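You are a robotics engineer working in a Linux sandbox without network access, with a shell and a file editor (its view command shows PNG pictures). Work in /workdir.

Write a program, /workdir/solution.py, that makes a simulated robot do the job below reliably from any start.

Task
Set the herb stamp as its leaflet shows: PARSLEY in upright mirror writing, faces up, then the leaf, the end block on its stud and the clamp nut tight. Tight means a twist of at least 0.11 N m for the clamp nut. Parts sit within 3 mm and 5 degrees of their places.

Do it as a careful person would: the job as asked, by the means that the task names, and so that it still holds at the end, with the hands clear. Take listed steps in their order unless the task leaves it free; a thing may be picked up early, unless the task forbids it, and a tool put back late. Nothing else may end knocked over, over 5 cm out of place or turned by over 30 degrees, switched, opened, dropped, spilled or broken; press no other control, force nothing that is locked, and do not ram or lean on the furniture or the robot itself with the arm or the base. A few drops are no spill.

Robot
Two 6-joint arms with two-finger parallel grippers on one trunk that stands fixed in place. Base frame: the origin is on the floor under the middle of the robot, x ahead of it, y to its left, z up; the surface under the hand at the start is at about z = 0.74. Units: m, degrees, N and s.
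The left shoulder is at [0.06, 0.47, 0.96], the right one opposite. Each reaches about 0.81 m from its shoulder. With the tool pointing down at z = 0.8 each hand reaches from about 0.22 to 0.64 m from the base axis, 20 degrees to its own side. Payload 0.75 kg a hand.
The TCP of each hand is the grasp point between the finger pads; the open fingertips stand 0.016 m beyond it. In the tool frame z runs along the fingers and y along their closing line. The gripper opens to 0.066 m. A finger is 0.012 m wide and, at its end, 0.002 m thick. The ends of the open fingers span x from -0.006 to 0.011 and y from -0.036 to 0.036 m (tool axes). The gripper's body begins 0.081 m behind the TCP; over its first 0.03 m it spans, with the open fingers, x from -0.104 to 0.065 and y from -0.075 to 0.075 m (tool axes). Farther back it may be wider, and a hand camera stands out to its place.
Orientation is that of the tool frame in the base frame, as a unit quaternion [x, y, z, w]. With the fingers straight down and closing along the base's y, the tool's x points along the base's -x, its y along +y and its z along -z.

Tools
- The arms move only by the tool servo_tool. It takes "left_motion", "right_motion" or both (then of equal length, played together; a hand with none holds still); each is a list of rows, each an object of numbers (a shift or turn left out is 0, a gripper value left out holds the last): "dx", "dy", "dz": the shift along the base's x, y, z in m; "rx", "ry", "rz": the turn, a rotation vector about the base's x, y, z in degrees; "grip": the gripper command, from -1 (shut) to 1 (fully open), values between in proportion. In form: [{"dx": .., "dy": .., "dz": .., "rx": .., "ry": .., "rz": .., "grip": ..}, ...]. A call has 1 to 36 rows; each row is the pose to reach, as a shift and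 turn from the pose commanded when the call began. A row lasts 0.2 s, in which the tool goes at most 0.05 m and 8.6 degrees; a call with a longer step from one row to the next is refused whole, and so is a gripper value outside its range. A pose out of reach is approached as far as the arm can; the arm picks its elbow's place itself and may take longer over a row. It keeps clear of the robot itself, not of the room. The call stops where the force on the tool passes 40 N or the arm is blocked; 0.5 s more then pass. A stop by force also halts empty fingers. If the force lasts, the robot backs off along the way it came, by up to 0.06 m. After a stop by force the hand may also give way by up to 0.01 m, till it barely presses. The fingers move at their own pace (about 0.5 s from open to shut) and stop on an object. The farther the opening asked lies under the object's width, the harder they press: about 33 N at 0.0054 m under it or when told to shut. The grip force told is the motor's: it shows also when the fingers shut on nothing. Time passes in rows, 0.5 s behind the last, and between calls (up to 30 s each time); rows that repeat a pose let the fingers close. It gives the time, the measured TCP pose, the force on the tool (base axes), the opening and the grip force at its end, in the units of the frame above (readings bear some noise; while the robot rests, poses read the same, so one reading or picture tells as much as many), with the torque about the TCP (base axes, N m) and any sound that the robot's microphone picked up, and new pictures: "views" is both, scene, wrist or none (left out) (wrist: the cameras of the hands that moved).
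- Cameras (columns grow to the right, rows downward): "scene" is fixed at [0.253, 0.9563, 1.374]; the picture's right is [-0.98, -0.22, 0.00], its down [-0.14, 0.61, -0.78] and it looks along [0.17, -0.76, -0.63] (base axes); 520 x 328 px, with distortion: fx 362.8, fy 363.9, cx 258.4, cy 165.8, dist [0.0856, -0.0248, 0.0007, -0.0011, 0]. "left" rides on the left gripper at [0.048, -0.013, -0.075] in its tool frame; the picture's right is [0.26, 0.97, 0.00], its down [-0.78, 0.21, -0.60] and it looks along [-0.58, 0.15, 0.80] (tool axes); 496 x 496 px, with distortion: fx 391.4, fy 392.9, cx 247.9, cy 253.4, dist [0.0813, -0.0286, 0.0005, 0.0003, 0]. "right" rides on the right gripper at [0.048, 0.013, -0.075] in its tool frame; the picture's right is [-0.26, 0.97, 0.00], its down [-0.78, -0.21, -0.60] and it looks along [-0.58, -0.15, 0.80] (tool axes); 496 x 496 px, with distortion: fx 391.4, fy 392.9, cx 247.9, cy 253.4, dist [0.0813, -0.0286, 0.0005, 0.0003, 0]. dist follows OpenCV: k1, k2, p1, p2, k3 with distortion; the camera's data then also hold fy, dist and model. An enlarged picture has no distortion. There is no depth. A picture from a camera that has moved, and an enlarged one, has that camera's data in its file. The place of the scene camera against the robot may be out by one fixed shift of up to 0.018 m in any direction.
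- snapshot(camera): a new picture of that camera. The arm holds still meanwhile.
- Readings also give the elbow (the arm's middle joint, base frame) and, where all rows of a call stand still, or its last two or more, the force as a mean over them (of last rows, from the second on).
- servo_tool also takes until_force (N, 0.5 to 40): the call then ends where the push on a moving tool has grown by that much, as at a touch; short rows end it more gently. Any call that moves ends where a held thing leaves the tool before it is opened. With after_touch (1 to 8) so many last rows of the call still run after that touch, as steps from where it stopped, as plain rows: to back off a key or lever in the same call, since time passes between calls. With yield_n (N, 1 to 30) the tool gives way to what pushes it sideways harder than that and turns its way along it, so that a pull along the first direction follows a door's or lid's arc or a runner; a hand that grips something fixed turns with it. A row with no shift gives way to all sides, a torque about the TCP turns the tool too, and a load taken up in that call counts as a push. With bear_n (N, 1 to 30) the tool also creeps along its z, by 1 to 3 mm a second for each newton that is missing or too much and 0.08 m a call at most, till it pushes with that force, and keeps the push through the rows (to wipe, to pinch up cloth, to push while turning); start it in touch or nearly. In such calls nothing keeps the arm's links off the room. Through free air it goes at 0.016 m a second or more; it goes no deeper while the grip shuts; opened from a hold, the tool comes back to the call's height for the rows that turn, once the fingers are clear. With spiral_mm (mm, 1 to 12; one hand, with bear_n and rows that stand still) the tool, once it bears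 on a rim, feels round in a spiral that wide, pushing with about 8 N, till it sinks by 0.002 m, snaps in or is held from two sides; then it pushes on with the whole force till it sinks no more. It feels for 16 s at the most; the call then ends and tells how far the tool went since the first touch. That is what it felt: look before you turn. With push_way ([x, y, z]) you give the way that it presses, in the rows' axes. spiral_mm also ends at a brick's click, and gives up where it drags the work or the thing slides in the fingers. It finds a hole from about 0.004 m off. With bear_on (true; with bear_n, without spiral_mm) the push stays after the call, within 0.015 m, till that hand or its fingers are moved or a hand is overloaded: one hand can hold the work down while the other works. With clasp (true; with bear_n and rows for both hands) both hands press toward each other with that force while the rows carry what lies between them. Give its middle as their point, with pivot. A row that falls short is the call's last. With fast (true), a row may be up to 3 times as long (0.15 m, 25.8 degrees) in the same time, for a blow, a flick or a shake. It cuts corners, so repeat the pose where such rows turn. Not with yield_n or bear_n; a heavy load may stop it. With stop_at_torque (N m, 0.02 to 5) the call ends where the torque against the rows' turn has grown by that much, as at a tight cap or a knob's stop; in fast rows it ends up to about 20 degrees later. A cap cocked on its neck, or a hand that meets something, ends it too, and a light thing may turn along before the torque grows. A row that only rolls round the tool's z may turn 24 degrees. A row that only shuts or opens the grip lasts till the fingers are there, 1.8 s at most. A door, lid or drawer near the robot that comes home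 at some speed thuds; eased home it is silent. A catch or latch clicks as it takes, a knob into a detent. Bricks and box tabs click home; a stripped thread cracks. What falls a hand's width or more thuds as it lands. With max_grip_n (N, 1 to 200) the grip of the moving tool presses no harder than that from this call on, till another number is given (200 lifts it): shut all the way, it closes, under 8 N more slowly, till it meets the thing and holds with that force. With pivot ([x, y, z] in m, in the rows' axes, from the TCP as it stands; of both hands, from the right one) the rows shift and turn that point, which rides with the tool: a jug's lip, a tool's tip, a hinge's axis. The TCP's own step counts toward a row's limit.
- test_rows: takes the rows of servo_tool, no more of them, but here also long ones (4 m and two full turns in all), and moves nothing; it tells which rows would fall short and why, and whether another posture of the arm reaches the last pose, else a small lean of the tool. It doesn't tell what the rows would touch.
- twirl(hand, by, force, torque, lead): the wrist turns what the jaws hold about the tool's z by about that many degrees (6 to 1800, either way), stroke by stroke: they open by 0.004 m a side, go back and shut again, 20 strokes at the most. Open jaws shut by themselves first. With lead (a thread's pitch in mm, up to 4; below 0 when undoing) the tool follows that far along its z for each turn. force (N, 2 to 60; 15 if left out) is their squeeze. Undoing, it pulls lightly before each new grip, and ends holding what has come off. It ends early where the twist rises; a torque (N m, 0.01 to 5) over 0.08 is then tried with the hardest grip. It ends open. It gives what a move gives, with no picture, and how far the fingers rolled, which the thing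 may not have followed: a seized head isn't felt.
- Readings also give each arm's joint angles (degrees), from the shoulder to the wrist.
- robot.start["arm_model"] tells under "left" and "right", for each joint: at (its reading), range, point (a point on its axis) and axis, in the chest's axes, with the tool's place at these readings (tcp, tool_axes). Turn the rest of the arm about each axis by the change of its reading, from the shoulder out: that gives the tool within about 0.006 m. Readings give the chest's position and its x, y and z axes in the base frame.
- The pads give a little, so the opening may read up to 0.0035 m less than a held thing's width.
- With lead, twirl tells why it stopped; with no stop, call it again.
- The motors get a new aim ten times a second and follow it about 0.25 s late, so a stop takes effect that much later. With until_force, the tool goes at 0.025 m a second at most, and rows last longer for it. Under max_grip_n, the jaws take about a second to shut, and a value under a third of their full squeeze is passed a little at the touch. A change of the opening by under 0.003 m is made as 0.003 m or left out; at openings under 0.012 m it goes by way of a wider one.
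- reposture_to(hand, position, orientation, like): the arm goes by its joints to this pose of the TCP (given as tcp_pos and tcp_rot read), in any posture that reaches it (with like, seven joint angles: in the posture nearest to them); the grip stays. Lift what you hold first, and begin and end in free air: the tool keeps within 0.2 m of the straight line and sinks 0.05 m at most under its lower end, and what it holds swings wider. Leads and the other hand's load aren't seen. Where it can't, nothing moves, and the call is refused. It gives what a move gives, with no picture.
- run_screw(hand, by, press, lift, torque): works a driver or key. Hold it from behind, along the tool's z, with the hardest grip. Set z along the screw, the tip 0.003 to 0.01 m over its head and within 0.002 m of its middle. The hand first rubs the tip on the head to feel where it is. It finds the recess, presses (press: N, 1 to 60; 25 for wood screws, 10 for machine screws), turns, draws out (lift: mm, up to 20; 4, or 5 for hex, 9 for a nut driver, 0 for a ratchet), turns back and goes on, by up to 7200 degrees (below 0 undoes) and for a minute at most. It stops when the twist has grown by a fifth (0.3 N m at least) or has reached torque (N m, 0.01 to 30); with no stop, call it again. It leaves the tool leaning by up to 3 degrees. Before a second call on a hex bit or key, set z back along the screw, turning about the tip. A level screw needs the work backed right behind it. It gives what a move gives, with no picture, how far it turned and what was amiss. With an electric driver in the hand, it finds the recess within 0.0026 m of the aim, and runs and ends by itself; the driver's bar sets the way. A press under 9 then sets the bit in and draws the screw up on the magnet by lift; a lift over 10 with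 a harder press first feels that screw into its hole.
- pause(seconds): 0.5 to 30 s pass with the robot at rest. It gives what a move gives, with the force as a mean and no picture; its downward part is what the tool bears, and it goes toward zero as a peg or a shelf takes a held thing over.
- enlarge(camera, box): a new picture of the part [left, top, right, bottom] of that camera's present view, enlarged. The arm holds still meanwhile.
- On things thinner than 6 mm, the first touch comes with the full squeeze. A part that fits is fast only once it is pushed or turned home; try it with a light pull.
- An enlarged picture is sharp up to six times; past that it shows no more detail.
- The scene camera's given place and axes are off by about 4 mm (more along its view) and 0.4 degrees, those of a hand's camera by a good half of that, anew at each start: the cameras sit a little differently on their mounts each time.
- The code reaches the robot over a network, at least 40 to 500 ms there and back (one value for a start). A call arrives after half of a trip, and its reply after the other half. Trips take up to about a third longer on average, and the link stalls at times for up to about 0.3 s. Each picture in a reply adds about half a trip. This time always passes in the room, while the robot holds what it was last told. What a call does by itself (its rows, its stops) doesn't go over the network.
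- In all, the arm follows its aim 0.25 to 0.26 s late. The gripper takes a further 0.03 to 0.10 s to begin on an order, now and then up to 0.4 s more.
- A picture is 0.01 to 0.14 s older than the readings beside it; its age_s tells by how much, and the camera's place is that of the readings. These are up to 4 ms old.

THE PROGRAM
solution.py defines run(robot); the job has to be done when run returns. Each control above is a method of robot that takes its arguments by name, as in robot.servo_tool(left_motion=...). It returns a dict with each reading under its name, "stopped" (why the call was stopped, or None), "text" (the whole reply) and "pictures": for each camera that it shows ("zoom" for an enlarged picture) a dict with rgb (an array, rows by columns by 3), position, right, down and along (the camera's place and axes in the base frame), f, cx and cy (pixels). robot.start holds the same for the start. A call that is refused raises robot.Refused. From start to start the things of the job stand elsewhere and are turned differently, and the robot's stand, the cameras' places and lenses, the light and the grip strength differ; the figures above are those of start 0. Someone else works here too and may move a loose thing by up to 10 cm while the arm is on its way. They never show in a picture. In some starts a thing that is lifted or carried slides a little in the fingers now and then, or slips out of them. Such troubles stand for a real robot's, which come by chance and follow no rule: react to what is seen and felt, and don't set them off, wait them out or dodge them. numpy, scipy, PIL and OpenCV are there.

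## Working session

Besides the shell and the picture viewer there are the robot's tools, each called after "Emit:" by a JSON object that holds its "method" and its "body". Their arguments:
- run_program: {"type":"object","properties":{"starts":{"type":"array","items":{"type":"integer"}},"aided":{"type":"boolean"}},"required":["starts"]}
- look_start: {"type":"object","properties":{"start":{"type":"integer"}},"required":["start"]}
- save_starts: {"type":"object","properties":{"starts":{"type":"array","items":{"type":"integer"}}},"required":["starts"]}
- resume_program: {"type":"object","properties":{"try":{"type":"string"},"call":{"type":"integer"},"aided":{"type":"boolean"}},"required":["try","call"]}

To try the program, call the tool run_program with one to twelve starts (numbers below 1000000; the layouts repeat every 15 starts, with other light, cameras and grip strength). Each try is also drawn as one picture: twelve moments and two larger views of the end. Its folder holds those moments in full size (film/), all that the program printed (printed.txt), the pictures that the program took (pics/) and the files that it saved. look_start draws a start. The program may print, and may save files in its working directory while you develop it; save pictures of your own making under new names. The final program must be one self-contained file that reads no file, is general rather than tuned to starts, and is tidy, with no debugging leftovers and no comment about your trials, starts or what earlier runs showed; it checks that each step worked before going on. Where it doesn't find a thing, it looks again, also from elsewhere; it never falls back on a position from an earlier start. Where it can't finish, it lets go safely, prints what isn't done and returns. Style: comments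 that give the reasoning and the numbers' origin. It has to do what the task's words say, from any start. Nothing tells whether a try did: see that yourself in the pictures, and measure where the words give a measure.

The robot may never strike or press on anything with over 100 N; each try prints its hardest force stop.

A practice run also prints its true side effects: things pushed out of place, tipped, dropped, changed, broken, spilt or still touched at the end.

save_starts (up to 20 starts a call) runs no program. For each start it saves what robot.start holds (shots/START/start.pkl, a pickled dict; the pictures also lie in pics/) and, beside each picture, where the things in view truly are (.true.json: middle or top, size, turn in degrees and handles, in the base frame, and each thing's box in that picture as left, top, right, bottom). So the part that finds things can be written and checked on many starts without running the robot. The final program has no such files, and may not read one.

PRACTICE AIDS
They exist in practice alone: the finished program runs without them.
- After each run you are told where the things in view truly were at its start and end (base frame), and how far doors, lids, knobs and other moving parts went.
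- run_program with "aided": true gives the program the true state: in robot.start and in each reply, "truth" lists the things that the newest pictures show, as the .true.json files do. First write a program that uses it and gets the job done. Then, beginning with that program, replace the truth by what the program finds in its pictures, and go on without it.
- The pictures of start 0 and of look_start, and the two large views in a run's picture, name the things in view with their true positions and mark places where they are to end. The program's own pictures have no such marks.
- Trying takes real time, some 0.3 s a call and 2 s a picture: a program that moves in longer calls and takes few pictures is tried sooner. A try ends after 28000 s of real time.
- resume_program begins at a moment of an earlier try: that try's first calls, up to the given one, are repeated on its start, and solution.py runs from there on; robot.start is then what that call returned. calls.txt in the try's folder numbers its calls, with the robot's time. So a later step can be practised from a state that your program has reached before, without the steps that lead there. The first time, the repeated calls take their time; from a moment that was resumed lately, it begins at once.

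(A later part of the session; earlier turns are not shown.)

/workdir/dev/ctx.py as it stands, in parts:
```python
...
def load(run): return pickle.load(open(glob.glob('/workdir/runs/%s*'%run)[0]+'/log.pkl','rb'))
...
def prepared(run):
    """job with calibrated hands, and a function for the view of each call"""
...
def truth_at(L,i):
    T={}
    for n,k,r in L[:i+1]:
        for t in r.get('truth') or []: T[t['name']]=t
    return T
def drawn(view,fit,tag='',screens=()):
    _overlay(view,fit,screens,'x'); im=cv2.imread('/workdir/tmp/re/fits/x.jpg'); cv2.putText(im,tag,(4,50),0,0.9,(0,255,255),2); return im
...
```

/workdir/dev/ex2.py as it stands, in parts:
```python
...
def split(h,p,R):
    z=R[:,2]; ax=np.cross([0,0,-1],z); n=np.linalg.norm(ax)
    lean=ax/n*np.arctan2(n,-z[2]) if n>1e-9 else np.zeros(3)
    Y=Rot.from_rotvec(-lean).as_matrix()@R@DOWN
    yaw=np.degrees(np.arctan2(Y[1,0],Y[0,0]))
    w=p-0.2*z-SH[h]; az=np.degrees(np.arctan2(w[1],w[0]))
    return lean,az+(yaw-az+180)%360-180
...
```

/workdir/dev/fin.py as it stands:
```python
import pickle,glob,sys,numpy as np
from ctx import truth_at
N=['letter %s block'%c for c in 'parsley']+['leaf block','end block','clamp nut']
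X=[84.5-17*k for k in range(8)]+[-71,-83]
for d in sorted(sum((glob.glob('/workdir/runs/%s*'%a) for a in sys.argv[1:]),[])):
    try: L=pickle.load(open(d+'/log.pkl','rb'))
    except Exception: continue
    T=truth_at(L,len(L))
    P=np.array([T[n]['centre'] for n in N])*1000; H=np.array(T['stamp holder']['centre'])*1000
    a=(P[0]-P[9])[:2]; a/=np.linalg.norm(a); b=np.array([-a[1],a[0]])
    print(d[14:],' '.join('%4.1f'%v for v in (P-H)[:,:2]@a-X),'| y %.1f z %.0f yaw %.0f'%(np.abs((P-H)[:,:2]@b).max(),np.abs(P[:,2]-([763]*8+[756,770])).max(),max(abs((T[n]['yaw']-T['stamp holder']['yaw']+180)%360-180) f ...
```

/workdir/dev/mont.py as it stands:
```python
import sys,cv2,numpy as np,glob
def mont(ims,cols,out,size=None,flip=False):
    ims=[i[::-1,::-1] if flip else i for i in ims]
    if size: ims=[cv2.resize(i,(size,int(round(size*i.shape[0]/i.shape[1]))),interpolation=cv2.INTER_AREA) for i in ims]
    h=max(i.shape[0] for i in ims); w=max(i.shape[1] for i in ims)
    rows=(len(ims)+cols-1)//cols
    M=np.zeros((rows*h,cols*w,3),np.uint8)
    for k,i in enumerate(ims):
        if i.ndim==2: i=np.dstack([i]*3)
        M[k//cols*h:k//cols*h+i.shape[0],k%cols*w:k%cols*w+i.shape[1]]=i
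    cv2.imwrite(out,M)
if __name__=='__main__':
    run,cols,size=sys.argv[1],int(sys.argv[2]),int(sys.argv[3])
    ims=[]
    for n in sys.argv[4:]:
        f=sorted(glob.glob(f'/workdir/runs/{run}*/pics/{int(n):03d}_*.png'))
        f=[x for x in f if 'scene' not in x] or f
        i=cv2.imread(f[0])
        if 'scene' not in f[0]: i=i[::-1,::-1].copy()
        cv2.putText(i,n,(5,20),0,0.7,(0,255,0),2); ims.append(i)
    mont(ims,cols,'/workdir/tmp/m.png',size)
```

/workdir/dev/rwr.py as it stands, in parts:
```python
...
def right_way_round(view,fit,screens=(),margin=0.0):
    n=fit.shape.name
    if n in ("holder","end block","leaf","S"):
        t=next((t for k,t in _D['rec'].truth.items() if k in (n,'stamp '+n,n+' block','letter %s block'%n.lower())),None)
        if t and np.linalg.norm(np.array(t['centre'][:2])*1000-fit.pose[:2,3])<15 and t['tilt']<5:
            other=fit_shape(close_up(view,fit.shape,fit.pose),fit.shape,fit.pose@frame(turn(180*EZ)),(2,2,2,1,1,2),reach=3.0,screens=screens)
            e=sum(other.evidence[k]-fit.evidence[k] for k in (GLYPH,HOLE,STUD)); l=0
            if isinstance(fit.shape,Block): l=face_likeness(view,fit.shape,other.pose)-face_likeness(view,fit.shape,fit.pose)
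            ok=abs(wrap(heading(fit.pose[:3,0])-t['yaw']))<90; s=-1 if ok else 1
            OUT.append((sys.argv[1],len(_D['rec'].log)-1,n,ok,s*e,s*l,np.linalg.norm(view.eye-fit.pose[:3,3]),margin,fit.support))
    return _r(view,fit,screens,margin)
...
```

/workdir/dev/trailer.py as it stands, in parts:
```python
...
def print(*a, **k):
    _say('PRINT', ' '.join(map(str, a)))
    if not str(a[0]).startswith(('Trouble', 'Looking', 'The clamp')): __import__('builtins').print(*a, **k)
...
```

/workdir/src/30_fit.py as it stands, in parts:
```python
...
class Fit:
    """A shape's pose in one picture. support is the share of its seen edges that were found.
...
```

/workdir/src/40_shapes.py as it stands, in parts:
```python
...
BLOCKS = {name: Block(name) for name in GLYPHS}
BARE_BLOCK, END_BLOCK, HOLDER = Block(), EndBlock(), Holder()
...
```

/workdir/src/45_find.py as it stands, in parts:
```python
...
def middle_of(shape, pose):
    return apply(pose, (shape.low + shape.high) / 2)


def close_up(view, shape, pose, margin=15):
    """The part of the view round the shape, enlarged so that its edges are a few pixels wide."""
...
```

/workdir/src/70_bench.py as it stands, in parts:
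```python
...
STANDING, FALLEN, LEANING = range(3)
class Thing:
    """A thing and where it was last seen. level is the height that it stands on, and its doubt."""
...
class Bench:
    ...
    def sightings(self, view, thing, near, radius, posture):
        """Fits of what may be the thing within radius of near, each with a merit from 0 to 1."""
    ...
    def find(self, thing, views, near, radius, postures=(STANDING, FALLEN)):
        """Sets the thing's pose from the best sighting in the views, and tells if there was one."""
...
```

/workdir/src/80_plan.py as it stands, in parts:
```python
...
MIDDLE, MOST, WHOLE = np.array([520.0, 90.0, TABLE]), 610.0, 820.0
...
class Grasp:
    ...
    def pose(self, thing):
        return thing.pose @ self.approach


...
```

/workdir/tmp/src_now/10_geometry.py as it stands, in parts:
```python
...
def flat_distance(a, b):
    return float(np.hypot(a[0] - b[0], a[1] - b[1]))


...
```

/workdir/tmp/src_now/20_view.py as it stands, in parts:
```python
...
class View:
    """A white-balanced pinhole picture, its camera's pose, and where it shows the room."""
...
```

```bash
cd /workdir; cat src/30_fit.py; cut -c1-160 src/40_shapes.py; sed -n 1,108p src/45_find.py
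```

```text
# ---------------------------------------------------------------------------------------------
# Fitting a shape's edges to a picture
# ---------------------------------------------------------------------------------------------

# An edge is the RIM of a thing against what lies behind it, a CREASE between two of its faces,
# the outline of a red GLYPH, the lip of a dark HOLE, the holder's STUD, or an END of the holder.
RIM, CREASE, GLYPH, HOLE, STUD, END = KINDS = range(6)
# For each kind, more than this share is found of edges that are there, and less of others.
BARS = (0.0, 0.0, 0.42, 0.42, 0.42, 0.33)
# Brightness and two colour differences; the latter count more, as shadows leave them alone.
CHANNELS = np.array([[0.33, 0.8, 0.0], [0.34, -0.8, 0.8], [0.33, 0.0, -0.8]], np.float32)


def edge_points(at, along, outward, kind):
    """Edges are held as rows of: place (3), direction (3), the way out of the thing (3), kind."""
    at = np.atleast_2d(at)
    columns = [np.broadcast_to(v, at.shape) for v in (at, along, outward)]
    return np.hstack(columns + [np.full((len(at), 1), kind)])


def line_edge(a, b, outward, kind, step):
    a, b = np.asarray(a, float), np.asarray(b, float)
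    count = max(1, int(round(np.linalg.norm(b - a) / step)))
    share = (np.arange(count)[:, None] + 0.5) / count
    return edge_points(a + (b - a) * share, unit(b - a), outward, kind)


def box_edges(low, high, eye, step, rounding=0.0, trim=1.0):
    """The edges of a box with rounded edges that the eye sees; trim spares the corners."""
    low, high = np.asarray(low, float), np.asarray(high, float)
    middle, half, axes, found = (low + high) / 2, (high - low) / 2, np.eye(3), []
    for k, si, sj in itertools.product(range(3), (-1, 1), (-1, 1)):
        i, j = (k + 1) % 3, (k + 2) % 3
        ni, nj = si * axes[i], sj * axes[j]
        core = middle + ni * (half[i] - rounding) + nj * (half[j] - rounding)
        facing = int((eye - core) @ ni > rounding) + int((eye - core) @ nj > rounding)
        if facing == 0:
            continue
        outward = unit(ni + nj)
        if facing == 1:
            graze = unit(np.cross(axes[k], eye - core))
            outward = graze * np.sign(graze @ outward)
        core, reach = core + rounding * outward, axes[k] * (half[k] - trim)
        found.append(line_edge(core - reach, core + reach, outward, (RIM, CREASE)[facing - 1], step))
    return np.vstack(found)


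def circle_edge(centre, radius, kind, step):
    angle = np.linspace(0, 2 * np.pi, max(12, int(2 * np.pi * radius / step)), endpoint=False)
    outward = np.stack([np.cos(angle), np.sin(angle), 0 * angle], 1)
    return edge_points(centre + radius * outward, np.cross(EZ, outward), outward, kind)


def cylinder_edges(x, radius, foot, top, bevel, eye, step):
    """The seen edges of an upright cylinder about (x, 0), looked at from above."""
    toward = (eye - (x, 0, 0)) * (1, 1, 0)
    lid, base = (circle_edge(np.array([x, 0, z]), radius, RIM, step) for z in (top, foot + bevel))
    lid[:, :3] -= bevel * lid[:, 6:9]
    near = lid[:, 6:9] @ toward > radius
    lid[near, 9] = CREASE
    # The foot often lies in shadow, so it counts no more than a crease.
    base[:, 9] = CREASE
    found = [lid, base[near]]
    if np.linalg.norm(toward) > 1.5 * radius:
        aside = np.degrees(np.arccos(radius / np.linalg.norm(toward)))
        for sign in (-1, 1):
            outward = turn(EZ * sign * aside) @ unit(toward)
            side = radius * outward + (x, 0, 0)
            found.append(line_edge(side + EZ * foot, side + EZ * top, outward, CREASE, step))
    return np.vstack(found)


def edges_in_picture(view, pose, edges):
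    """Places in the room, places in the picture, and outward unit normals in the picture."""
    points = apply(pose, edges[:, :3])
    uv = view.project(points)
    along = view.project(points + 0.1 * edges[:, 3:6] @ pose[:3, :3].T) - uv
    outward = view.project(points + 0.1 * edges[:, 6:9] @ pose[:3, :3].T) - uv
    normal = unit(along[:, ::-1] * (1, -1))
    normal *= np.where((normal * outward).sum(1) < 0, -1, 1)[:, None]
    return points, uv, normal


def screened(view, points, screens, margin=0.4):
    """Which points lie behind one of the screens, each a shape and its pose."""
    hidden = np.zeros(len(points), bool)
    for shape, pose in screens:
        back = inverse(pose)
        hidden |= behind_box(apply(back, points), apply(back, view.eye), shape.low - margin, shape.high + margin)
    return hidden


def seen_edges(view, shape, pose, step, screens=()):
    """The shape's edge points that neither the fingers nor the screens hide, and their share."""
    edges = shape.edges(apply(inverse(pose), view.eye), step)
    points = apply(pose, edges[:, :3])
    # Little shows of the holder's end behind a block, and that is easily taken for the block's edge.
    seen = view.shows(points) & ~screened(view, points, screens, np.where(edges[:, 9:] == END, 2.5, 0.4))
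    return edges[seen], float(seen.mean())


def find_steps(view, uv, normal, kind, reach):
    """Along each normal, the offset in pixels to the likeliest colour step, and its clearness."""
    offsets = np.arange(-np.ceil(reach) - 1.5, np.ceil(reach) + 1.51, 0.5)
    spots = uv[:, None] + offsets[:, None] * normal[:, None]
    beside = normal[:, None, ::-1] * (1, -1)
    profile = sum(sample(view.rgb, spots + k * beside) for k in (-1.5, 0, 1.5)) / 3
    change = (profile[:, 4:] - profile[:, :-4]) / (profile.mean((1, 2))[:, None, None] + 20)
    offsets = offsets[2:-2]
    strength = np.linalg.norm(change @ CHANNELS, axis=2)
    strength[kind == GLYPH] = np.maximum(change[kind == GLYPH, :, 1], 0)
    strength[kind == HOLE] = np.maximum(change[kind == HOLE].mean(2), 0)
    strength *= sample(view.clear, spots[:, 2:-2]) > 0.5
    left, mid, right = strength[:, :-2], strength[:, 1:-1], strength[:, 2:]
    merit = (mid >= left) * (mid > right) * mid / (mid + 0.25)
    best = np.argmax(merit * np.exp(-0.7 * (offsets[1:-1] / reach) ** 2), axis=1)
    left, mid, right, merit = (v[np.arange(len(uv)), best] for v in (left, mid, right, merit))
    nudge = 0.25 * (left - right) / np.minimum(left - 2 * mid + right, -1e-6)
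    return offsets[1:-1][best] + np.clip(nudge, -0.3, 0.3), ramp(mid, 0.02, 0.15) * (merit > 0)


class Fit:
    """A shape's pose in one picture. support is the share of its seen edges that were found.
    evidence tells for each kind of edge whether it is there (above 0), absent or out of sight (0)."""

    def __init__(self, shape, pose, support=0.0, seen=0.0, evidence=(0,) * len(KINDS)):
        self.shape, self.pose, self.support, self.seen = shape, pose, support, seen
        self.evidence = evidence

    @property
    def borne_out(self):
        """A block's outline doesn't tell its glyph, nor do the holder's sides a shift along them."""
        telling = self.evidence[GLYPH] + self.evidence[END] + self.evidence[STUD]
        return self.support > self.shape.least_support and self.seen > 0.06 and telling > -0.02


def fit_shape(view, shape, pose, slack, prior=None, reach=5.0, screens=()):
    """Moves the pose till the shape's edges lie on the picture's.

    slack is how far the pose may stray from the prior, as standard deviations along and about
    the base axes (6 numbers), or as a whole covariance matrix."""
    prior = pose if prior is None else prior
    slack = np.asarray(slack, float)
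    stiffness = np.linalg.inv(slack if slack.ndim == 2 else np.diag(slack ** 2))
    step = max(shape.step, 3.0 / view.scale_at(pose[:3, 3]))
    for reach in (reach, reach, 0.6 * reach + 0.8, 0.3 * reach + 1.4, 2.0, 2.0):
        edges, seen = seen_edges(view, shape, pose, step, screens)
        if len(edges) < 12:
            return Fit(shape, pose)
        points, uv, normal = edges_in_picture(view, pose, edges)
        offset, clearness = find_steps(view, uv, normal, edges[:, 9], reach)
        # How each point's offset changes as the shape shifts and turns about its own origin.
        push = np.stack([((view.project(points + 0.1 * e) - uv) * normal).sum(1) * 10
                         for e in (EX, EY, EZ)], 1)
        slope = np.hstack([push, np.radians(np.cross(points - pose[:3, 3], push))])
        stray = np.r_[pose[:3, 3] - prior[:3, 3], rotvec_of(pose[:3, :3] @ prior[:3, :3].T)]
        # Neighbouring points share their errors, so each counts as if it were a pixel uncertain.
        worth = np.where(edges[:, 9] == CREASE, shape.crease_trust, 1.0)
        move = np.zeros(6)
        for width in (reach, 0.6 * reach, 0.4 * reach):
            weight = worth * clearness / (1 + ((offset - slope @ move) / width) ** 2) ** 2
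            move = np.linalg.solve(slope.T @ (slope * weight[:, None]) + stiffness,
                                   slope.T @ (weight * offset) - stiffness @ stray)
        pose = frame(turn(move[3:]) @ pose[:3, :3], pose[:3, 3] + move[:3])
    hit = clearness * np.exp(-0.5 * ((offset - slope @ move) / 0.9) ** 2)
    hits = [hit[edges[:, 9] == k] - BARS[k] for k in KINDS]
    evidence = [found.sum() / (len(found) + 2) * (len(found) > 3) for found in hits]
    return Fit(shape, pose, np.average(hit, weights=worth), seen, evidence)


# ---------------------------------------------------------------------------------------------
# The shapes, measured in enlarged pictures. Each has its origin in the middle of its underside
# and the axes that it has in the finished stamp: x from the stud toward the P, y the letters' up.
# ---------------------------------------------------------------------------------------------

# Outlines of the raised faces as seen from above, in tenths of a millimetre; "|" begins a hole.
# T, F, V and B belong on the letter board and are here so that they aren't taken for others.
GLYPHS = {
    "P": "-51,71 -62,58 -68,39 -67,15 -59,-3 -46,-15 -24,-25 33,-25 33,-83 68,-83 68,83 -16,83 "
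         "-39,78 | -31,40 -24,50 -9,55 33,55 33,3 -9,2 -16,4 -26,11 -31,18 -33,31",
    "A": "-18,84 -72,-84 -41,-84 -28,-40 28,-40 41,-84 72,-84 18,84 | 0,52 20,-14 -20,-14",
    "R": "71,83 -23,83 -45,75 -57,64 -62,53 -65,42 -65,29 -62,15 -56,4 -46,-7 -31,-13 -72,-83 "
         "-35,-83 1,-20 38,-20 38,-83 71,-83 | -29,44 -19,53 -9,55 38,55 38,8 -14,9 -22,12 -30,23",
    "S": "-41,78 -57,64 -63,55 -65,41 -33,37 -29,47 -23,53 -8,58 7,58 18,55 26,49 29,42 28,34 "
         "25,28 16,22 -40,8 -54,1 -63,-9 -70,-23 -69,-45 -65,-58 -54,-70 -41,-77 -20,-83 17,-83 "
         "31,-80 49,-72 58,-65 65,-55 70,-39 37,-33 32,-45 25,-52 12,-57 -11,-57 -20,-56 -30,-51 "
         "-35,-45 -37,-37 -35,-28 -23,-17 31,-5 45,2 55,11 61,23 63,44 58,60 49,70 38,77 20,83 "
         "-15,84",
    "L": "62,83 26,83 26,-55 -62,-55 -62,-83 62,-83",
    "E": "-62,83 -62,55 32,55 32,14 -55,14 -55,-13 32,-13 32,-56 -68,-56 -68,-83 68,-83 68,83",
    "Y": "-72,83 -17,-14 -17,-83 17,-83 17,-14 72,83 37,83 0,13 -37,83",
    "leaf": "0,98 -22,82 -39,62 -51,37 -55,10 -51,-14 -43,-34 -29,-54 -8,-72 -8,-96 8,-96 8,-72 "
            "29,-54 43,-34 51,-14 55,10 51,37 39,62 22,82",
    "T": "-71,83 -71,55 -18,55 -18,-83 18,-83 18,55 71,55 71,83",
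    "F": "-61,83 -61,55 26,55 26,5 -59,5 -59,-22 26,-22 26,-83 61,-83 61,83",
    "V": "-72,83 -16,-83 16,-83 72,83 38,83 0,-46 -38,83",
    "B": "71,83 -21,82 -41,77 -56,66 -62,50 -62,28 -52,12 -36,5 -54,-2 -67,-14 -72,-27 -71,-49 "
         "-66,-61 -58,-69 -46,-77 -19,-83 71,-83 | -36,-25 -27,-14 -12,-10 37,-11 37,-56 -18,-56 "
         "-30,-50 -36,-42 | -27,45 -18,53 -8,56 37,56 37,17 -13,17 -21,21 -27,29",
}


class Block:
    """A wooden block with a raised red face. With no name it is the bare block."""
    stuff, symmetry, step, crease_trust, least_support = "wood", 180, 1.0, 0.3, 0.55
    body, relief, rounding = 27.25, 2.5, 0.6
    low, high = np.array([-8.5, -11.0, 0.0]), np.array([8.5, 11.0, 29.75])

    def __init__(self, name=None):
        self.name = name
        self.face = np.zeros((240, 240), np.float32)
        if name is None:
            return
        rings = [np.array([p.split(",") for p in ring.split()], int)
                 for ring in GLYPHS[name].split("|")]
        cv2.fillPoly(self.face, [ring + 120 for ring in rings], 1.0)
        self.sides = []
        for number, ring in enumerate(rings):
            sign = np.sign(cv2.contourArea(ring.astype(np.float32), True)) * (-1 if number else 1)
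            ring = np.c_[ring / 10, np.zeros(len(ring))]
            self.sides += [(a, b, sign * np.cross(unit(b - a), EZ))
                           for a, b in zip(ring, np.roll(ring, -1, 0))]
        self.outlines = {}

    def raised(self, xy):
        return sample(self.face, xy * 10 + 120)

    def behind_face(self, points, eye):
        way = (eye - points) / np.maximum(eye[2] - points[:, 2:], 1.0)
        rise = self.body + self.relief * np.linspace(0.2, 1, 5)[:, None, None] - points[:, 2:]
        return (self.raised((points + way * rise)[..., :2]) > 0.5).any(0)

    def edges(self, eye, step):
        box = box_edges(self.low, (*self.high[:2], self.body), eye, step, self.rounding, 1.5)
        if self.name is None or eye[2] < self.body + self.relief:
            return box
        key = round(step, 1)
        if key not in self.outlines:
            self.outlines[key] = np.vstack([line_edge(*side, GLYPH, key) for side in self.sides])
        # Red meets wood at the top of a flank that faces away, and at the foot of one that shows.
        outline = self.outlines[key].copy()
        shows = ((eye - outline[:, :3]) * outline[:, 6:9]).sum(1) > 0
        outline[:, 2] = np.where(shows, self.body, self.body + self.relief)
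        way = (eye - outline[:, :3]) / (eye[2] - outline[:, 2:3])
        beyond = outline[:, :3] + 0.5 * outline[:, 6:9] + way * (self.body - outline[:, 2:3])
        outline = outline[~self.behind_face(beyond, eye)]
        return np.vstack([box[~self.behind_face(box[:, :3], eye)], outline])


class EndBlock:
    """It is dark, and loses a good part of its edges in the hand's shadow."""
    name, stuff, symmetry, step, crease_trust, least_support = "end block", "steel", 180, 1.5, 0.5, 0.48
    rounding, hole_x, hole = 0.8, -12.0, 4.75
    low, high = np.array([-26.0, -11.0, 0.0]), np.array([26.0, 11.0, 16.0])

    def edges(self, eye, step):
        found = [box_edges(self.low, self.high, eye, step, self.rounding, 1.5)]
        for z, seen in ((0, eye[2] < -20), (self.high[2], eye[2] > self.high[2] + 20)):
            if seen:
                found.append(circle_edge(np.array([self.hole_x, 0, z]), self.hole, HOLE, step / 2))
        return np.vstack(found)


class Nut:
    stuff, symmetry, step, crease_trust, least_support = "brass", 1, 1.2, 0.5, 0.55

    def __init__(self, name, radius, height, hole):
        self.name, self.radius, self.height, self.hole, self.bevel = name, radius, height, hole, 0.4
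        self.low, self.high = np.array([-radius, -radius, 0]), np.array([radius, radius, height])

    def edges(self, eye, step):
        return np.vstack([cylinder_edges(0, self.radius, 0, self.height, self.bevel, eye, step),
                          circle_edge(EZ * self.height, self.hole, RIM, step)])


class Holder:
    name, stuff, symmetry, step, crease_trust, least_support = "holder", "brass", 180, 2.0, 0.7, 0.55
    half_length, half_width, rim, floor = 103.0, 19.0, 16.0, 8.0
    channel_x0, channel_x1, channel_half = -97.3, 93.0, 11.4
    stud_x, stud_radius, stud_top = -83.0, 4.0, 35.0
    low, high = np.array([-103.0, -19.0, 0.0]), np.array([103.0, 19.0, 16.0])

    def edges(self, eye, step):
        size = np.array([self.half_length, self.half_width, self.rim])
        outer = box_edges(size * (-1, -1, 0), size, eye, step, trim=4.0)
        found = [outer[np.abs(outer[:, 5]) < 0.5]]
        ring = np.array([[self.channel_x0, -self.channel_half, 0], [self.channel_x1, -self.channel_half, 0],
                         [self.channel_x1, self.channel_half, 0], [self.channel_x0, self.channel_half, 0]])
        for a, b in zip(ring, np.roll(ring, -1, 0)):
            inward = np.cross(EZ, unit(b - a))
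            # Only a wall that faces the eye makes edges: rim and floor have the same sheen.
            if (eye - a) @ inward > 0.04 * np.linalg.norm(eye - (a + b) / 2):
                found += [line_edge(a + EZ * z, b + EZ * z, inward, CREASE, step)
                          for z in (self.rim, self.floor)]
        found = np.vstack(found)
        found[np.abs(found[:, 4]) > 0.5, 9] = END
        reach = np.array([self.stud_radius, self.stud_radius, 0])
        foot = np.array([self.stud_x, 0, self.floor])
        found = found[~behind_box(found[:, :3], eye, foot - reach, foot + reach + EZ * (self.stud_top - self.floor))]
        stud = cylinder_edges(self.stud_x, self.stud_radius, self.floor, self.stud_top - 1, 0.5, eye, step / 2)
        stud[:, 9] = STUD
        return np.vstack([found, stud[stud[:, 2] > self.floor + 1]])


class Box:
    """A piece of the holder, between two corners, as a thing that hides others."""

    def __init__(self, one, other):
        self.low, self.high = np.minimum(one, other), np.maximum(one, other)


BLOCKS = {name: Block(name) for name in GLYPHS}
BARE_BLOCK, END_BLOCK, HOLDER = Block(), EndBlock(), Holder()
WALLS = [Box(HOLDER.low, (HOLDER.half_length, -HOLDER.channel_half, HOLDER.rim)),
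         Box(HOLDER.high, (-HOLDER.half_length, HOLDER.channel_half, 0)),
         Box(HOLDER.low, (HOLDER.channel_x0, HOLDER.half_width, HOLDER.rim))]
# The stud, taken as wide as the end block's hole, whose edge doesn't show beside it.
STUD_IN_HOLE = Box((HOLDER.stud_x - 5.5, -5.5, 0), (HOLDER.stud_x + 5.5, 5.5, HOLDER.stud_top))
# The clay extruder's thumb nuts look alike but are larger.
NUT, THUMB_NUT = Nut("clamp nut", 13.0, 12.0, 5.2), Nut("thumb nut", 14.0, 15.0, 5.0)


# ---------------------------------------------------------------------------------------------
# Finding things in pictures
# ---------------------------------------------------------------------------------------------

class Grid:
    """A level raster over the table: columns run along x, rows along y."""

    def __init__(self, low, high, scale):
        self.low, self.scale = np.array(low[:2], float), scale
        self.xy = np.dstack(np.meshgrid(*(np.arange(a, b + 1e-6, 1 / scale)
                                          for a, b in zip(low[:2], high[:2]))))

    def points(self, z):
        return np.dstack([self.xy, np.full(self.xy.shape[:2], z)])

    def cells(self, points):
        return (np.asarray(points)[..., :2] - self.low) * self.scale

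    def lay(self, view, image, z):
        """The view's image, laid on the level z."""
        shrink = view.scale_at(self.points(z).mean((0, 1))) / self.scale
        return sample(blur(image, 0.4 * shrink) if shrink > 1.5 else image, view.project(self.points(z)))


def around(point, radius, scale):
    return Grid(np.asarray(point[:2]) - radius, np.asarray(point[:2]) + radius, scale)


def paint(image, cells, value):
    cv2.fillConvexPoly(image, cv2.convexHull(np.round(cells).astype(np.int32)), float(value))


def correlation(a, b):
    a, b = a - a.mean(), b - b.mean()
    return float(a @ b / (np.linalg.norm(a) * np.linalg.norm(b) + 1e-6))


def face_likeness(view, block, pose, screens=()):
    """How well the red in the picture matches the block's glyph, from -1 to 1."""
    grid = Grid((-8, -10.5), (8, 10.5), 3.0)
    spots = grid.points(block.body).reshape(-1, 3)
    red = np.maximum(block.behind_face(spots, apply(inverse(pose), view.eye)), block.raised(spots[:, :2]))
    red = blur(red.reshape(grid.xy.shape[:2]), 3.0 * max(1.0 / view.scale_at(pose[:3, 3]), 0.2)).ravel()
    points = apply(pose, spots)
    shown = view.shows(points) & ~screened(view, points, screens, 1.0)
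    if shown.mean() < (0.25 if screens else 0.6):
        return 0.0
    return correlation(red[shown], sample(view.map("r-g"), view.project(points[shown])))


class FaceReader:
    """Tells which glyph a red patch is, by trying each in every turn."""
    scale, radius, play = 1.5, 14, 2

    def __init__(self):
        self.tries = list(itertools.product(BLOCKS.values(), range(0, 360, 10)))
        spots = around((0, 0), self.radius, self.scale).xy
        turned = [spots @ turn(EZ * yaw)[:2, :2] for _, yaw in self.tries]
        self.glyphs = np.array([blur(block.raised(xy), 0.8) for (block, _), xy in zip(self.tries, turned)])
        self.tops = np.array([(np.abs(xy) < (8.5, 11.5)).all(2).ravel() for xy in turned], np.float32)

    def guesses(self, view, point):
        """The likeliest blocks and poses, for a glyph whose flanks' middle is about at point."""
        grid = around(point, self.radius + self.play, self.scale)
        windows = np.lib.stride_tricks.sliding_window_view(
            grid.lay(view, view.map("r-g"), point[2]), self.glyphs.shape[1:])
        flat = windows.reshape(-1, self.tops.shape[1])
        # Seen aslant, the red flanks widen the strokes.
        slant = (view.eye - point)[1::-1] / (view.eye[2] - point[2]) * Block.relief / 2 * self.scale
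        glyphs = np.max([np.roll(self.glyphs, np.round(k * slant).astype(int), (1, 2))
                         for k in (-1, 0, 1)], 0).reshape(len(self.tries), -1)
        area = self.tops.sum(1, keepdims=True)
        glyphs = unit(self.tops * (glyphs - (glyphs * self.tops).sum(1, keepdims=True) / area))
        spread = self.tops @ flat.T ** 2 - (self.tops @ flat.T) ** 2 / area
        scores = glyphs @ flat.T / np.sqrt(np.maximum(spread, 0) + 0.1)
        taken = []
        for k in np.argsort(-scores.max(1)):
            block, yaw = self.tries[k]
            if scores[k].max() < max(0.5, scores.max() - 0.12) or len(taken) == 3:
                return
            if not any(block is b and abs(wrap(yaw - y)) < 45 for b, y in taken):
                taken.append((block, yaw))
                row, column = np.unravel_index(scores[k].argmax(), windows.shape[:2])
                x, y = point[:2] + np.array([column, row]) / self.scale - self.play
                yield block, frame(turn(EZ * yaw), (x, y, point[2] - Block.body - Block.relief / 2))

    def standing_blocks(self, view):
        """Fits of the blocks that stand face up in the view."""
        found = []
        for pixels in blobs(view.map("red") * view.clear > 0.35):
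            point = view.on_level(pixels.mean(0), TABLE + 30)
            size = np.ptp(view.on_level(pixels, TABLE + 30), axis=0)[:2]
            if not 9 < size.max() < 34 or view.eye[2] - point[2] < 0.5 * np.linalg.norm(view.eye - point):
                continue
            # The middle of a glyph's convex hull is close to the middle of its block.
            hull = cv2.moments(cv2.convexHull(pixels.astype(np.float32)))
            if hull["m00"] < 20:
                continue
            point = view.on_level(np.array([hull["m10"], hull["m01"]]) / hull["m00"], TABLE + 30)
            fits = []
            for block, pose in self.guesses(view, point):
                patch = view.patch(point - 12 * EZ, 34, np.clip(1.5 * view.scale_at(point), 2, 4))
                fits.append(fit_shape(patch, block, pose, (10, 10, 8, 3, 3, 10), reach=4.0))
                fits[-1].merit = face_likeness(view, block, fits[-1].pose)
            found += sorted(fits, key=lambda fit: -fit.merit)[:1]
        return found
```

```bash
cd /workdir; for d in runs/*; do n=${d##*start}; if [ -f $d/log.pkl ]; then case $((n%15)) in 5|7|10) echo -n "$(basename $d)($((n%15))) ";; esac; fi; done; echo; cd dev; python fin.py 050; grep -h "PRINT" ../runs/050*/trace.txt | cut -c1-140 | grep -v "calls"
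```

```text
007_start10(10) 007_start5(5) 007_start7(7) 012_start10(10) 013_start7(7) 023_start7(7) 026_start125(5) 026_start127(7) 027_start125(5) 028_start125(5) 030_start142(7) 030_start145(10) 033_start155(5) 039_start170(5) 040_start172(7) 041_start202(7) 041_start205(10) 042_start215(5) 046_start215(5) 047_start215(5) 048_start217(7) 048_start220(10) 049_start230(5) 050_start232(7) 050_start235(10) 
050_start231 -0.4 -0.1 -1.1 -0.7 -0.4 -0.3 -0.8 -0.5 -0.3 -0.5 | y 1.0 z 0 yaw 1
050_start232 -26.2 -20.7 -16.0 268.7 89.0 -21.1 41.6 487.7 -61.3  5.2 | y 343.1 z 24 yaw 138
050_start233 -1.0 -0.6 -0.0 -0.2  0.1 -0.1 -1.1 -0.7 -0.8 -0.2 | y 1.2 z 0 yaw 1
050_start234 -0.4 -0.1 -0.6 -0.2  0.1 -0.0 -0.5 -2.4 -0.6 -0.2 | y 0.8 z 0 yaw 1
050_start235 -0.7 -0.4 -0.6 -0.2 -0.7 -0.9 -0.5 -1.0  0.3 -0.8 | y 0.6 z 0 yaw 0
050_start236 -0.1 -0.1 -0.3  0.1 -0.4  0.5  0.0 -0.5  0.5 -0.0 | y 1.1 z 0 yaw 1
050_start237  0.5 -0.5 -0.5  0.5  0.5  0.5  0.5  0.5  1.0 -0.0 | y 0.8 z 0 yaw 1
050_start238 -0.3  0.1  0.1 -0.4 -0.4 -0.4 -0.4 -0.9 -0.2  0.6 | y 0.9 z 0 yaw 0
  52 PRINT Trouble: stopped in row 5 (left hand): the held thing left the tool; the commanded pose is now the measured one
  53   PRINT Looking for the R
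  93   PRINT Looking for the R
 163   PRINT Looking for the R
 475 PRINT The stamp is set, and the clamp nut took a twist of 0.21 N m.
  36   PRINT Looking for the S
 182 PRINT Trouble: the S is not where it was
 182   PRINT Looking for the S
 243 PRINT Trouble: the S is not where it was
 243   PRINT Looking for the S
 305 PRINT Trouble: the S is not where it was
 305   PRINT Looking for the S
 409 PRINT Not done, as the S is nowhere to be seen. Still to be set: S, L, E, Y, leaf, end block, clamp nut
 364 PRINT The stamp is set, and the clamp nut took a twist of 0.26 N m.
 162 PRINT Trouble: the S is not where it was
 162   PRINT Looking for the S
 474 PRINT The stamp is set, and the clamp nut took a twist of 0.16 N m.
 239   PRINT Looking for the L
 258   PRINT Looking for the L
 478 PRINT The stamp is set, and the clamp nut took a twist of 0.25 N m.
 446 PRINT The stamp is set, and the clamp nut took a twist of 0.23 N m.
 501 PRINT The stamp is set, and the clamp nut took a twist of 0.22 N m.
 262 PRINT Trouble: stopped in row 4 (left hand): the held thing left the tool; the commanded pose is now the measured one
 263   PRINT Looking for the E
 326 PRINT Trouble: the holder is not where it was
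 333   PRINT Looking for the holder
 479 PRINT The stamp is set, and the clamp nut took a twist of 0.18 N m.
```

```bash
cd /workdir/dev; cat > fal.py <<'E'
from ctx import *
import sys
for run in sys.argv[1:]:
    try:
        job,L,first,V=prepared(run)
    except Exception as e:
        say(run,'ERR',e); continue
    b=job.bench; b.good_merit=0.4
    T=truth_at(L,first[-1])
    lying=[t for n,t in T.items() if 'block' in n and n!='end block' and t.get('tilt',t.get('tipped',0))>45] 
    views=[V(i) for i in first]
    for th in list(b.blocks.values())+[b.end_block,b.nut]:
        b.good_merit=0.68; b.find(th,views,MIDDLE,MOST,(STANDING,))
    b.good_merit=0.4
    th=next((p for p in b.parts[:8] if p.pose is None),Thing(BLOCKS['S']))
    out=[]
    for i,v in zip(first,views):
        for f in b.sightings(v,th,MIDDLE,MOST,FALLEN):
            patch=close_up(v,BARE_BLOCK,f.pose)
            out.append(dict(i=i,pose=f.pose,merit=f.merit,support=f.support,raised=f.raised,seen=f.seen,far=np.linalg.norm(v.eye-f.pose[:3,3]),patch=(patch.rgb,patch.f,patch.centre,patch.pose,patch.clear)))
    name='leaf block' if th.name=='leaf' else 'letter %s block'%th.name.lower()
    t=T.get(name) if th in b.parts else None
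    pickle.dump((th.name,t,out),open('/workdir/tmp/fal_%s.pkl'%run,'wb'))
    say(run,th.name,t and t.get('middle'),len(out),flush=True)
E
sed -n 1,102p ../src/20_view.py | grep -n "def \|class " ; python - <<'E'
import pickle,glob
L=pickle.load(open('/workdir/runs/050_start232/log.pkl','rb'))
print([t for t in L[0][2]['truth'] if 'letter s' in t['name']])
E
(OMP_NUM_THREADS=1 python fal.py 023_start7 026_start125 026_start127 030_start142 030_start145 033_start155 039_start170 040_start172 050_start231 050_start233 050_start234 049_start224 049_start225 049_start226 > ../tmp/fal_a.txt 2>&1 &) ; OMP_NUM_THREADS=1 python fal.py 041_start202 041_start205 042_start215 048_start217 048_start220 049_start230 050_start232 050_start235 050_start236 050_start237 050_start238 049_start227 049_start228 049_start229; cat ../tmp/fal_a.txt
```

```text
7:def blur(image, sigma):
11:def disc(radius):
15:def ramp(x, zero, one):
19:def sample(image, uv):
28:def blobs(mask):
36:class View:
39:    def __init__(self, rgb, f, centre, pose, clear):
44:    def project(self, points):
48:    def ray(self, uv):
52:    def on_level(self, uv, z):
57:    def scale_at(self, point):
61:    def shows(self, points):
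64:    def patch(self, point, radius, scale):
81:    def map(self, stuff):
91:def bleached(light):
[{'name': 'letter s block', 'centre': [0.471, 0.164, 0.751], 'size': [0.017, 0.022, 0.03], 'yaw': 70.0, 'tilt': 90, 'foot_top_z': [0.74, 0.762]}]
041_start202 S None 28
041_start205 L None 43
042_start215 L None 51
048_start217 S None 41
048_start220 L None 28
049_start230 L None 47Shell command timed out.
Tool interaction exceeded 880.0 seconds.
```

```bash

```

```text
(no output)
```

```bash
cd /workdir; pgrep -af python; cat tmp/fal_a.txt; ls tmp/fal_*.pkl; sed -n 36,102p src/20_view.py
```

```text
023_start7 S None 43
026_start125 L None 55
026_start127 S None 35
030_start142 S None 50
030_start145 L None 51
033_start155 L None 70
039_start170 L None 51
tmp/fal_023_start7.pkl
tmp/fal_026_start125.pkl
tmp/fal_026_start127.pkl
tmp/fal_030_start142.pkl
tmp/fal_030_start145.pkl
tmp/fal_033_start155.pkl
tmp/fal_039_start170.pkl
tmp/fal_041_start202.pkl
tmp/fal_041_start205.pkl
tmp/fal_042_start215.pkl
tmp/fal_048_start217.pkl
tmp/fal_048_start220.pkl
tmp/fal_049_start230.pkl
class View:
    """A white-balanced pinhole picture, its camera's pose, and where it shows the room."""

    def __init__(self, rgb, f, centre, pose, clear):
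        self.rgb, self.f, self.centre, self.pose, self.clear = rgb, f, np.array(centre), pose, clear
        self.eye = pose[:3, 3]
        self.maps, self.blocks = {}, None

    def project(self, points):
        local = (np.asarray(points) - self.eye) @ self.pose[:3, :3]
        return self.f * local[..., :2] / np.maximum(local[..., 2:], 1.0) + self.centre

    def ray(self, uv):
        uv = (np.asarray(uv, float) - self.centre) / self.f
        return unit(np.concatenate([uv, np.ones_like(uv[..., :1])], -1) @ self.pose[:3, :3].T)

    def on_level(self, uv, z):
        """Where the rays through uv meet the height z."""
        way = self.ray(uv)
        return self.eye + way * (z - self.eye[2]) / np.minimum(way[..., 2:], -0.05)

    def scale_at(self, point):
        """Pixels per millimetre."""
        return self.f / np.linalg.norm(point - self.eye)

    def shows(self, points):
        return sample(self.clear, self.project(points)) > 0.99

    def patch(self, point, radius, scale):
        """The view turned toward the point and cut to that radius, at so many pixels per mm."""
        axes = turn(swing(self.pose[:3, 2], point - self.eye)) @ self.pose[:3, :3]
        half = int(radius * scale)
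        patch = View(None, scale * np.linalg.norm(point - self.eye), (half, half),
                     frame(axes, self.eye), None)
        lens = [np.array([[v.f, 0, v.centre[0]], [0, v.f, v.centre[1]], [0, 0, 1]])
                for v in (self, patch)]
        warp = lens[0] @ self.pose[:3, :3].T @ axes @ np.linalg.inv(lens[1])
        shrink = self.scale_at(point) / scale
        source = blur(self.rgb, 0.4 * shrink) if shrink > 1.5 else self.rgb
        size, flags = (2 * half + 1,) * 2, cv2.INTER_LINEAR | cv2.WARP_INVERSE_MAP
        patch.rgb = cv2.warpPerspective(source, warp, size, flags=flags,
                                        borderMode=cv2.BORDER_REPLICATE)
        patch.clear = cv2.warpPerspective(self.clear, warp, size, flags=flags)
        return patch

    def map(self, stuff):
        """How much each pixel looks like "red", "wood", "brass" or "steel", from 0 to 1."""
        if not self.maps:
            r, g, b = np.log(blur(self.rgb, 0.7) + 10).transpose(2, 0, 1)
            self.maps = {"r-g": r - g, "g-b": g - b, "light": (r + g + b) / 3}
        if stuff not in self.maps:
            self.maps[stuff] = STUFFS[stuff](self.maps["r-g"], self.maps["g-b"], self.maps["light"])
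        return self.maps[stuff]


def bleached(light):
    """Wood and brass that face a lamp lose their colour as they near white."""
    return np.maximum(light - 5.3, 0)


# Of the logarithms of red over green, green over blue, and brightness.
STUFFS = {
    "red": lambda rg, gb, light: ramp(rg - 0.7 * np.maximum(gb, 0), 0.15, 0.5),
    "wood": lambda rg, gb, light: ramp(rg + gb + 1.7 * bleached(light), 0.12, 0.4),
    "brass": lambda rg, gb, light: ramp(gb + 2.5 * bleached(light), 0.15, 0.6),
    "steel": lambda rg, gb, light: ramp(np.abs(rg) + np.abs(gb), 0.25, 0.1) * ramp(light, 5.4, 5.0),
}
```

```bash
cd /workdir/dev; sed -i "s/t.get('middle')/t.get('centre')/" fal.py; (OMP_NUM_THREADS=1 nohup python fal.py 050_start232 050_start235 050_start231 050_start233 050_start234 050_start236 050_start237 050_start238 > ../tmp/fal_a.txt 2>&1 &)
cat > fals.py <<'E'
from ctx import *
import sys
TRUE={}
rows=[]
for f in sorted(glob.glob('/workdir/tmp/fal_*.pkl')):
    run=f.split('fal_')[1][:-4]; name,t,out=pickle.load(open(f,'rb'))
    lay=int(run.split('start')[1])%15
    p=None if t is None else np.array(t['centre'])*1000
    groups=[]
    for o in sorted(out,key=lambda o:-o['merit']):
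        o['mid']=middle_of(BARE_BLOCK,o['pose'])
        g=next((g for g in groups if flat_distance(g[0]['mid'],o['mid'])<28),None)
        groups.append([o]) if g is None else g.append(o)
    groups.sort(key=lambda g:-(g[0]['merit']+0.03*(len({o['i'] for o in g})-1)))
    s=''
    for g in groups[:5]:
        o=g[0]; true=p is not None and flat_distance(o['mid'],p)<20
        s+=' | %s%.2f+%d r%.2f (%d,%d)'%('*' if true else '',o['merit'],len({o['i'] for o in g})-1,o['raised'],*o['mid'][:2])
        rows.append((run,true,o))
    say(run,lay,name,s)
ims=[]
for run,true,o in rows:
    if o['merit']>0.6:
        v=View(*o['patch']); im=drawn(v,Fit(BARE_BLOCK,o['pose'],o['merit']),'*' if true else ''); ims.append(cv2.resize(im,(160,160)))
ims+=[ims[0]*0]*(-len(ims)%10)
cv2.imwrite('/workdir/tmp/m.png',np.vstack([np.hstack(ims[k:k+10]) for k in range(0,len(ims),10)]))
E
OMP_NUM_THREADS=1 timeout 300 python fals.py
```

```text
023_start7 7 S  | *0.89+3 r-0.02 (474,164) | 0.66+0 r0.01 (470,117) | 0.60+1 r0.04 (643,341) | 0.54+1 r0.12 (677,327) | 0.57+0 r0.06 (549,-211)
026_start125 5 L  | *0.84+4 r0.01 (582,150) | 0.69+0 r0.03 (554,85) | 0.60+2 r0.11 (539,-106) | 0.66+0 r0.11 (777,-417) | 0.61+1 r-0.05 (472,430)
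026_start127 7 S  | *0.91+4 r-0.01 (472,164) | 0.57+2 r-0.01 (653,-144) | 0.59+0 r-0.05 (592,-128) | 0.56+0 r0.11 (665,429) | 0.47+3 r0.07 (580,139)
030_start142 7 S  | *0.84+3 r0.00 (472,165) | 0.78+0 r-0.01 (770,357) | 0.77+0 r0.09 (596,330) | 0.71+0 r0.08 (274,446) | 0.67+0 r-0.00 (728,368)
030_start145 10 L  | *0.86+2 r-0.00 (663,186) | 0.65+2 r-0.02 (534,7) | 0.67+1 r0.11 (500,25) | 0.55+3 r0.06 (448,-136) | 0.59+0 r0.09 (569,164)
033_start155 5 L  | *0.86+4 r0.00 (584,150) | 0.75+1 r-0.01 (566,85) | 0.63+2 r0.10 (525,92) | 0.56+4 r0.08 (542,-103) | 0.61+1 r0.10 (468,414)
039_start170 5 L  | *0.85+1 r0.00 (587,155) | 0.61+5 r-0.01 (546,-85) | 0.69+2 r0.01 (472,419) | 0.73+0 r0.11 (785,-419) | 0.73+0 r0.06 (755,-416)
041_start202 7 S  | *0.80+1 r0.01 (471,165) | 0.68+0 r-0.02 (807,-265) | 0.63+0 r-0.03 (570,-382) | 0.60+0 r0.07 (288,342) | 0.58+0 r0.10 (556,-200)
041_start205 10 L  | *0.86+1 r0.01 (660,189) | 0.61+3 r0.06 (453,-154) | 0.64+0 r0.02 (602,171) | 0.60+0 r-0.00 (534,8) | 0.58+0 r0.10 (504,29)
042_start215 5 L  | *0.75+3 r0.00 (586,155) | 0.69+0 r0.01 (471,417) | 0.65+0 r0.08 (527,85) | 0.60+1 r0.04 (645,-228) | 0.60+0 r-0.05 (564,-65)
048_start217 7 S  | *0.90+2 r-0.01 (472,163) | 0.64+0 r0.04 (594,325) | 0.57+1 r-0.03 (800,-299) | 0.48+3 r0.02 (582,129) | 0.51+1 r0.14 (560,-227)
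048_start220 10 L  | 0.69+0 r0.07 (453,-161) | *0.68+0 r0.00 (660,187) | 0.59+2 r0.03 (513,4) | 0.56+1 r-0.02 (661,-297) | 0.51+1 r0.07 (601,336)
049_start230 5 L  | *0.83+2 r0.02 (582,154) | 0.65+0 r0.03 (556,90) | 0.59+2 r0.07 (522,-89) | 0.61+0 r0.01 (345,158) | 0.53+1 r-0.06 (568,-63)
```

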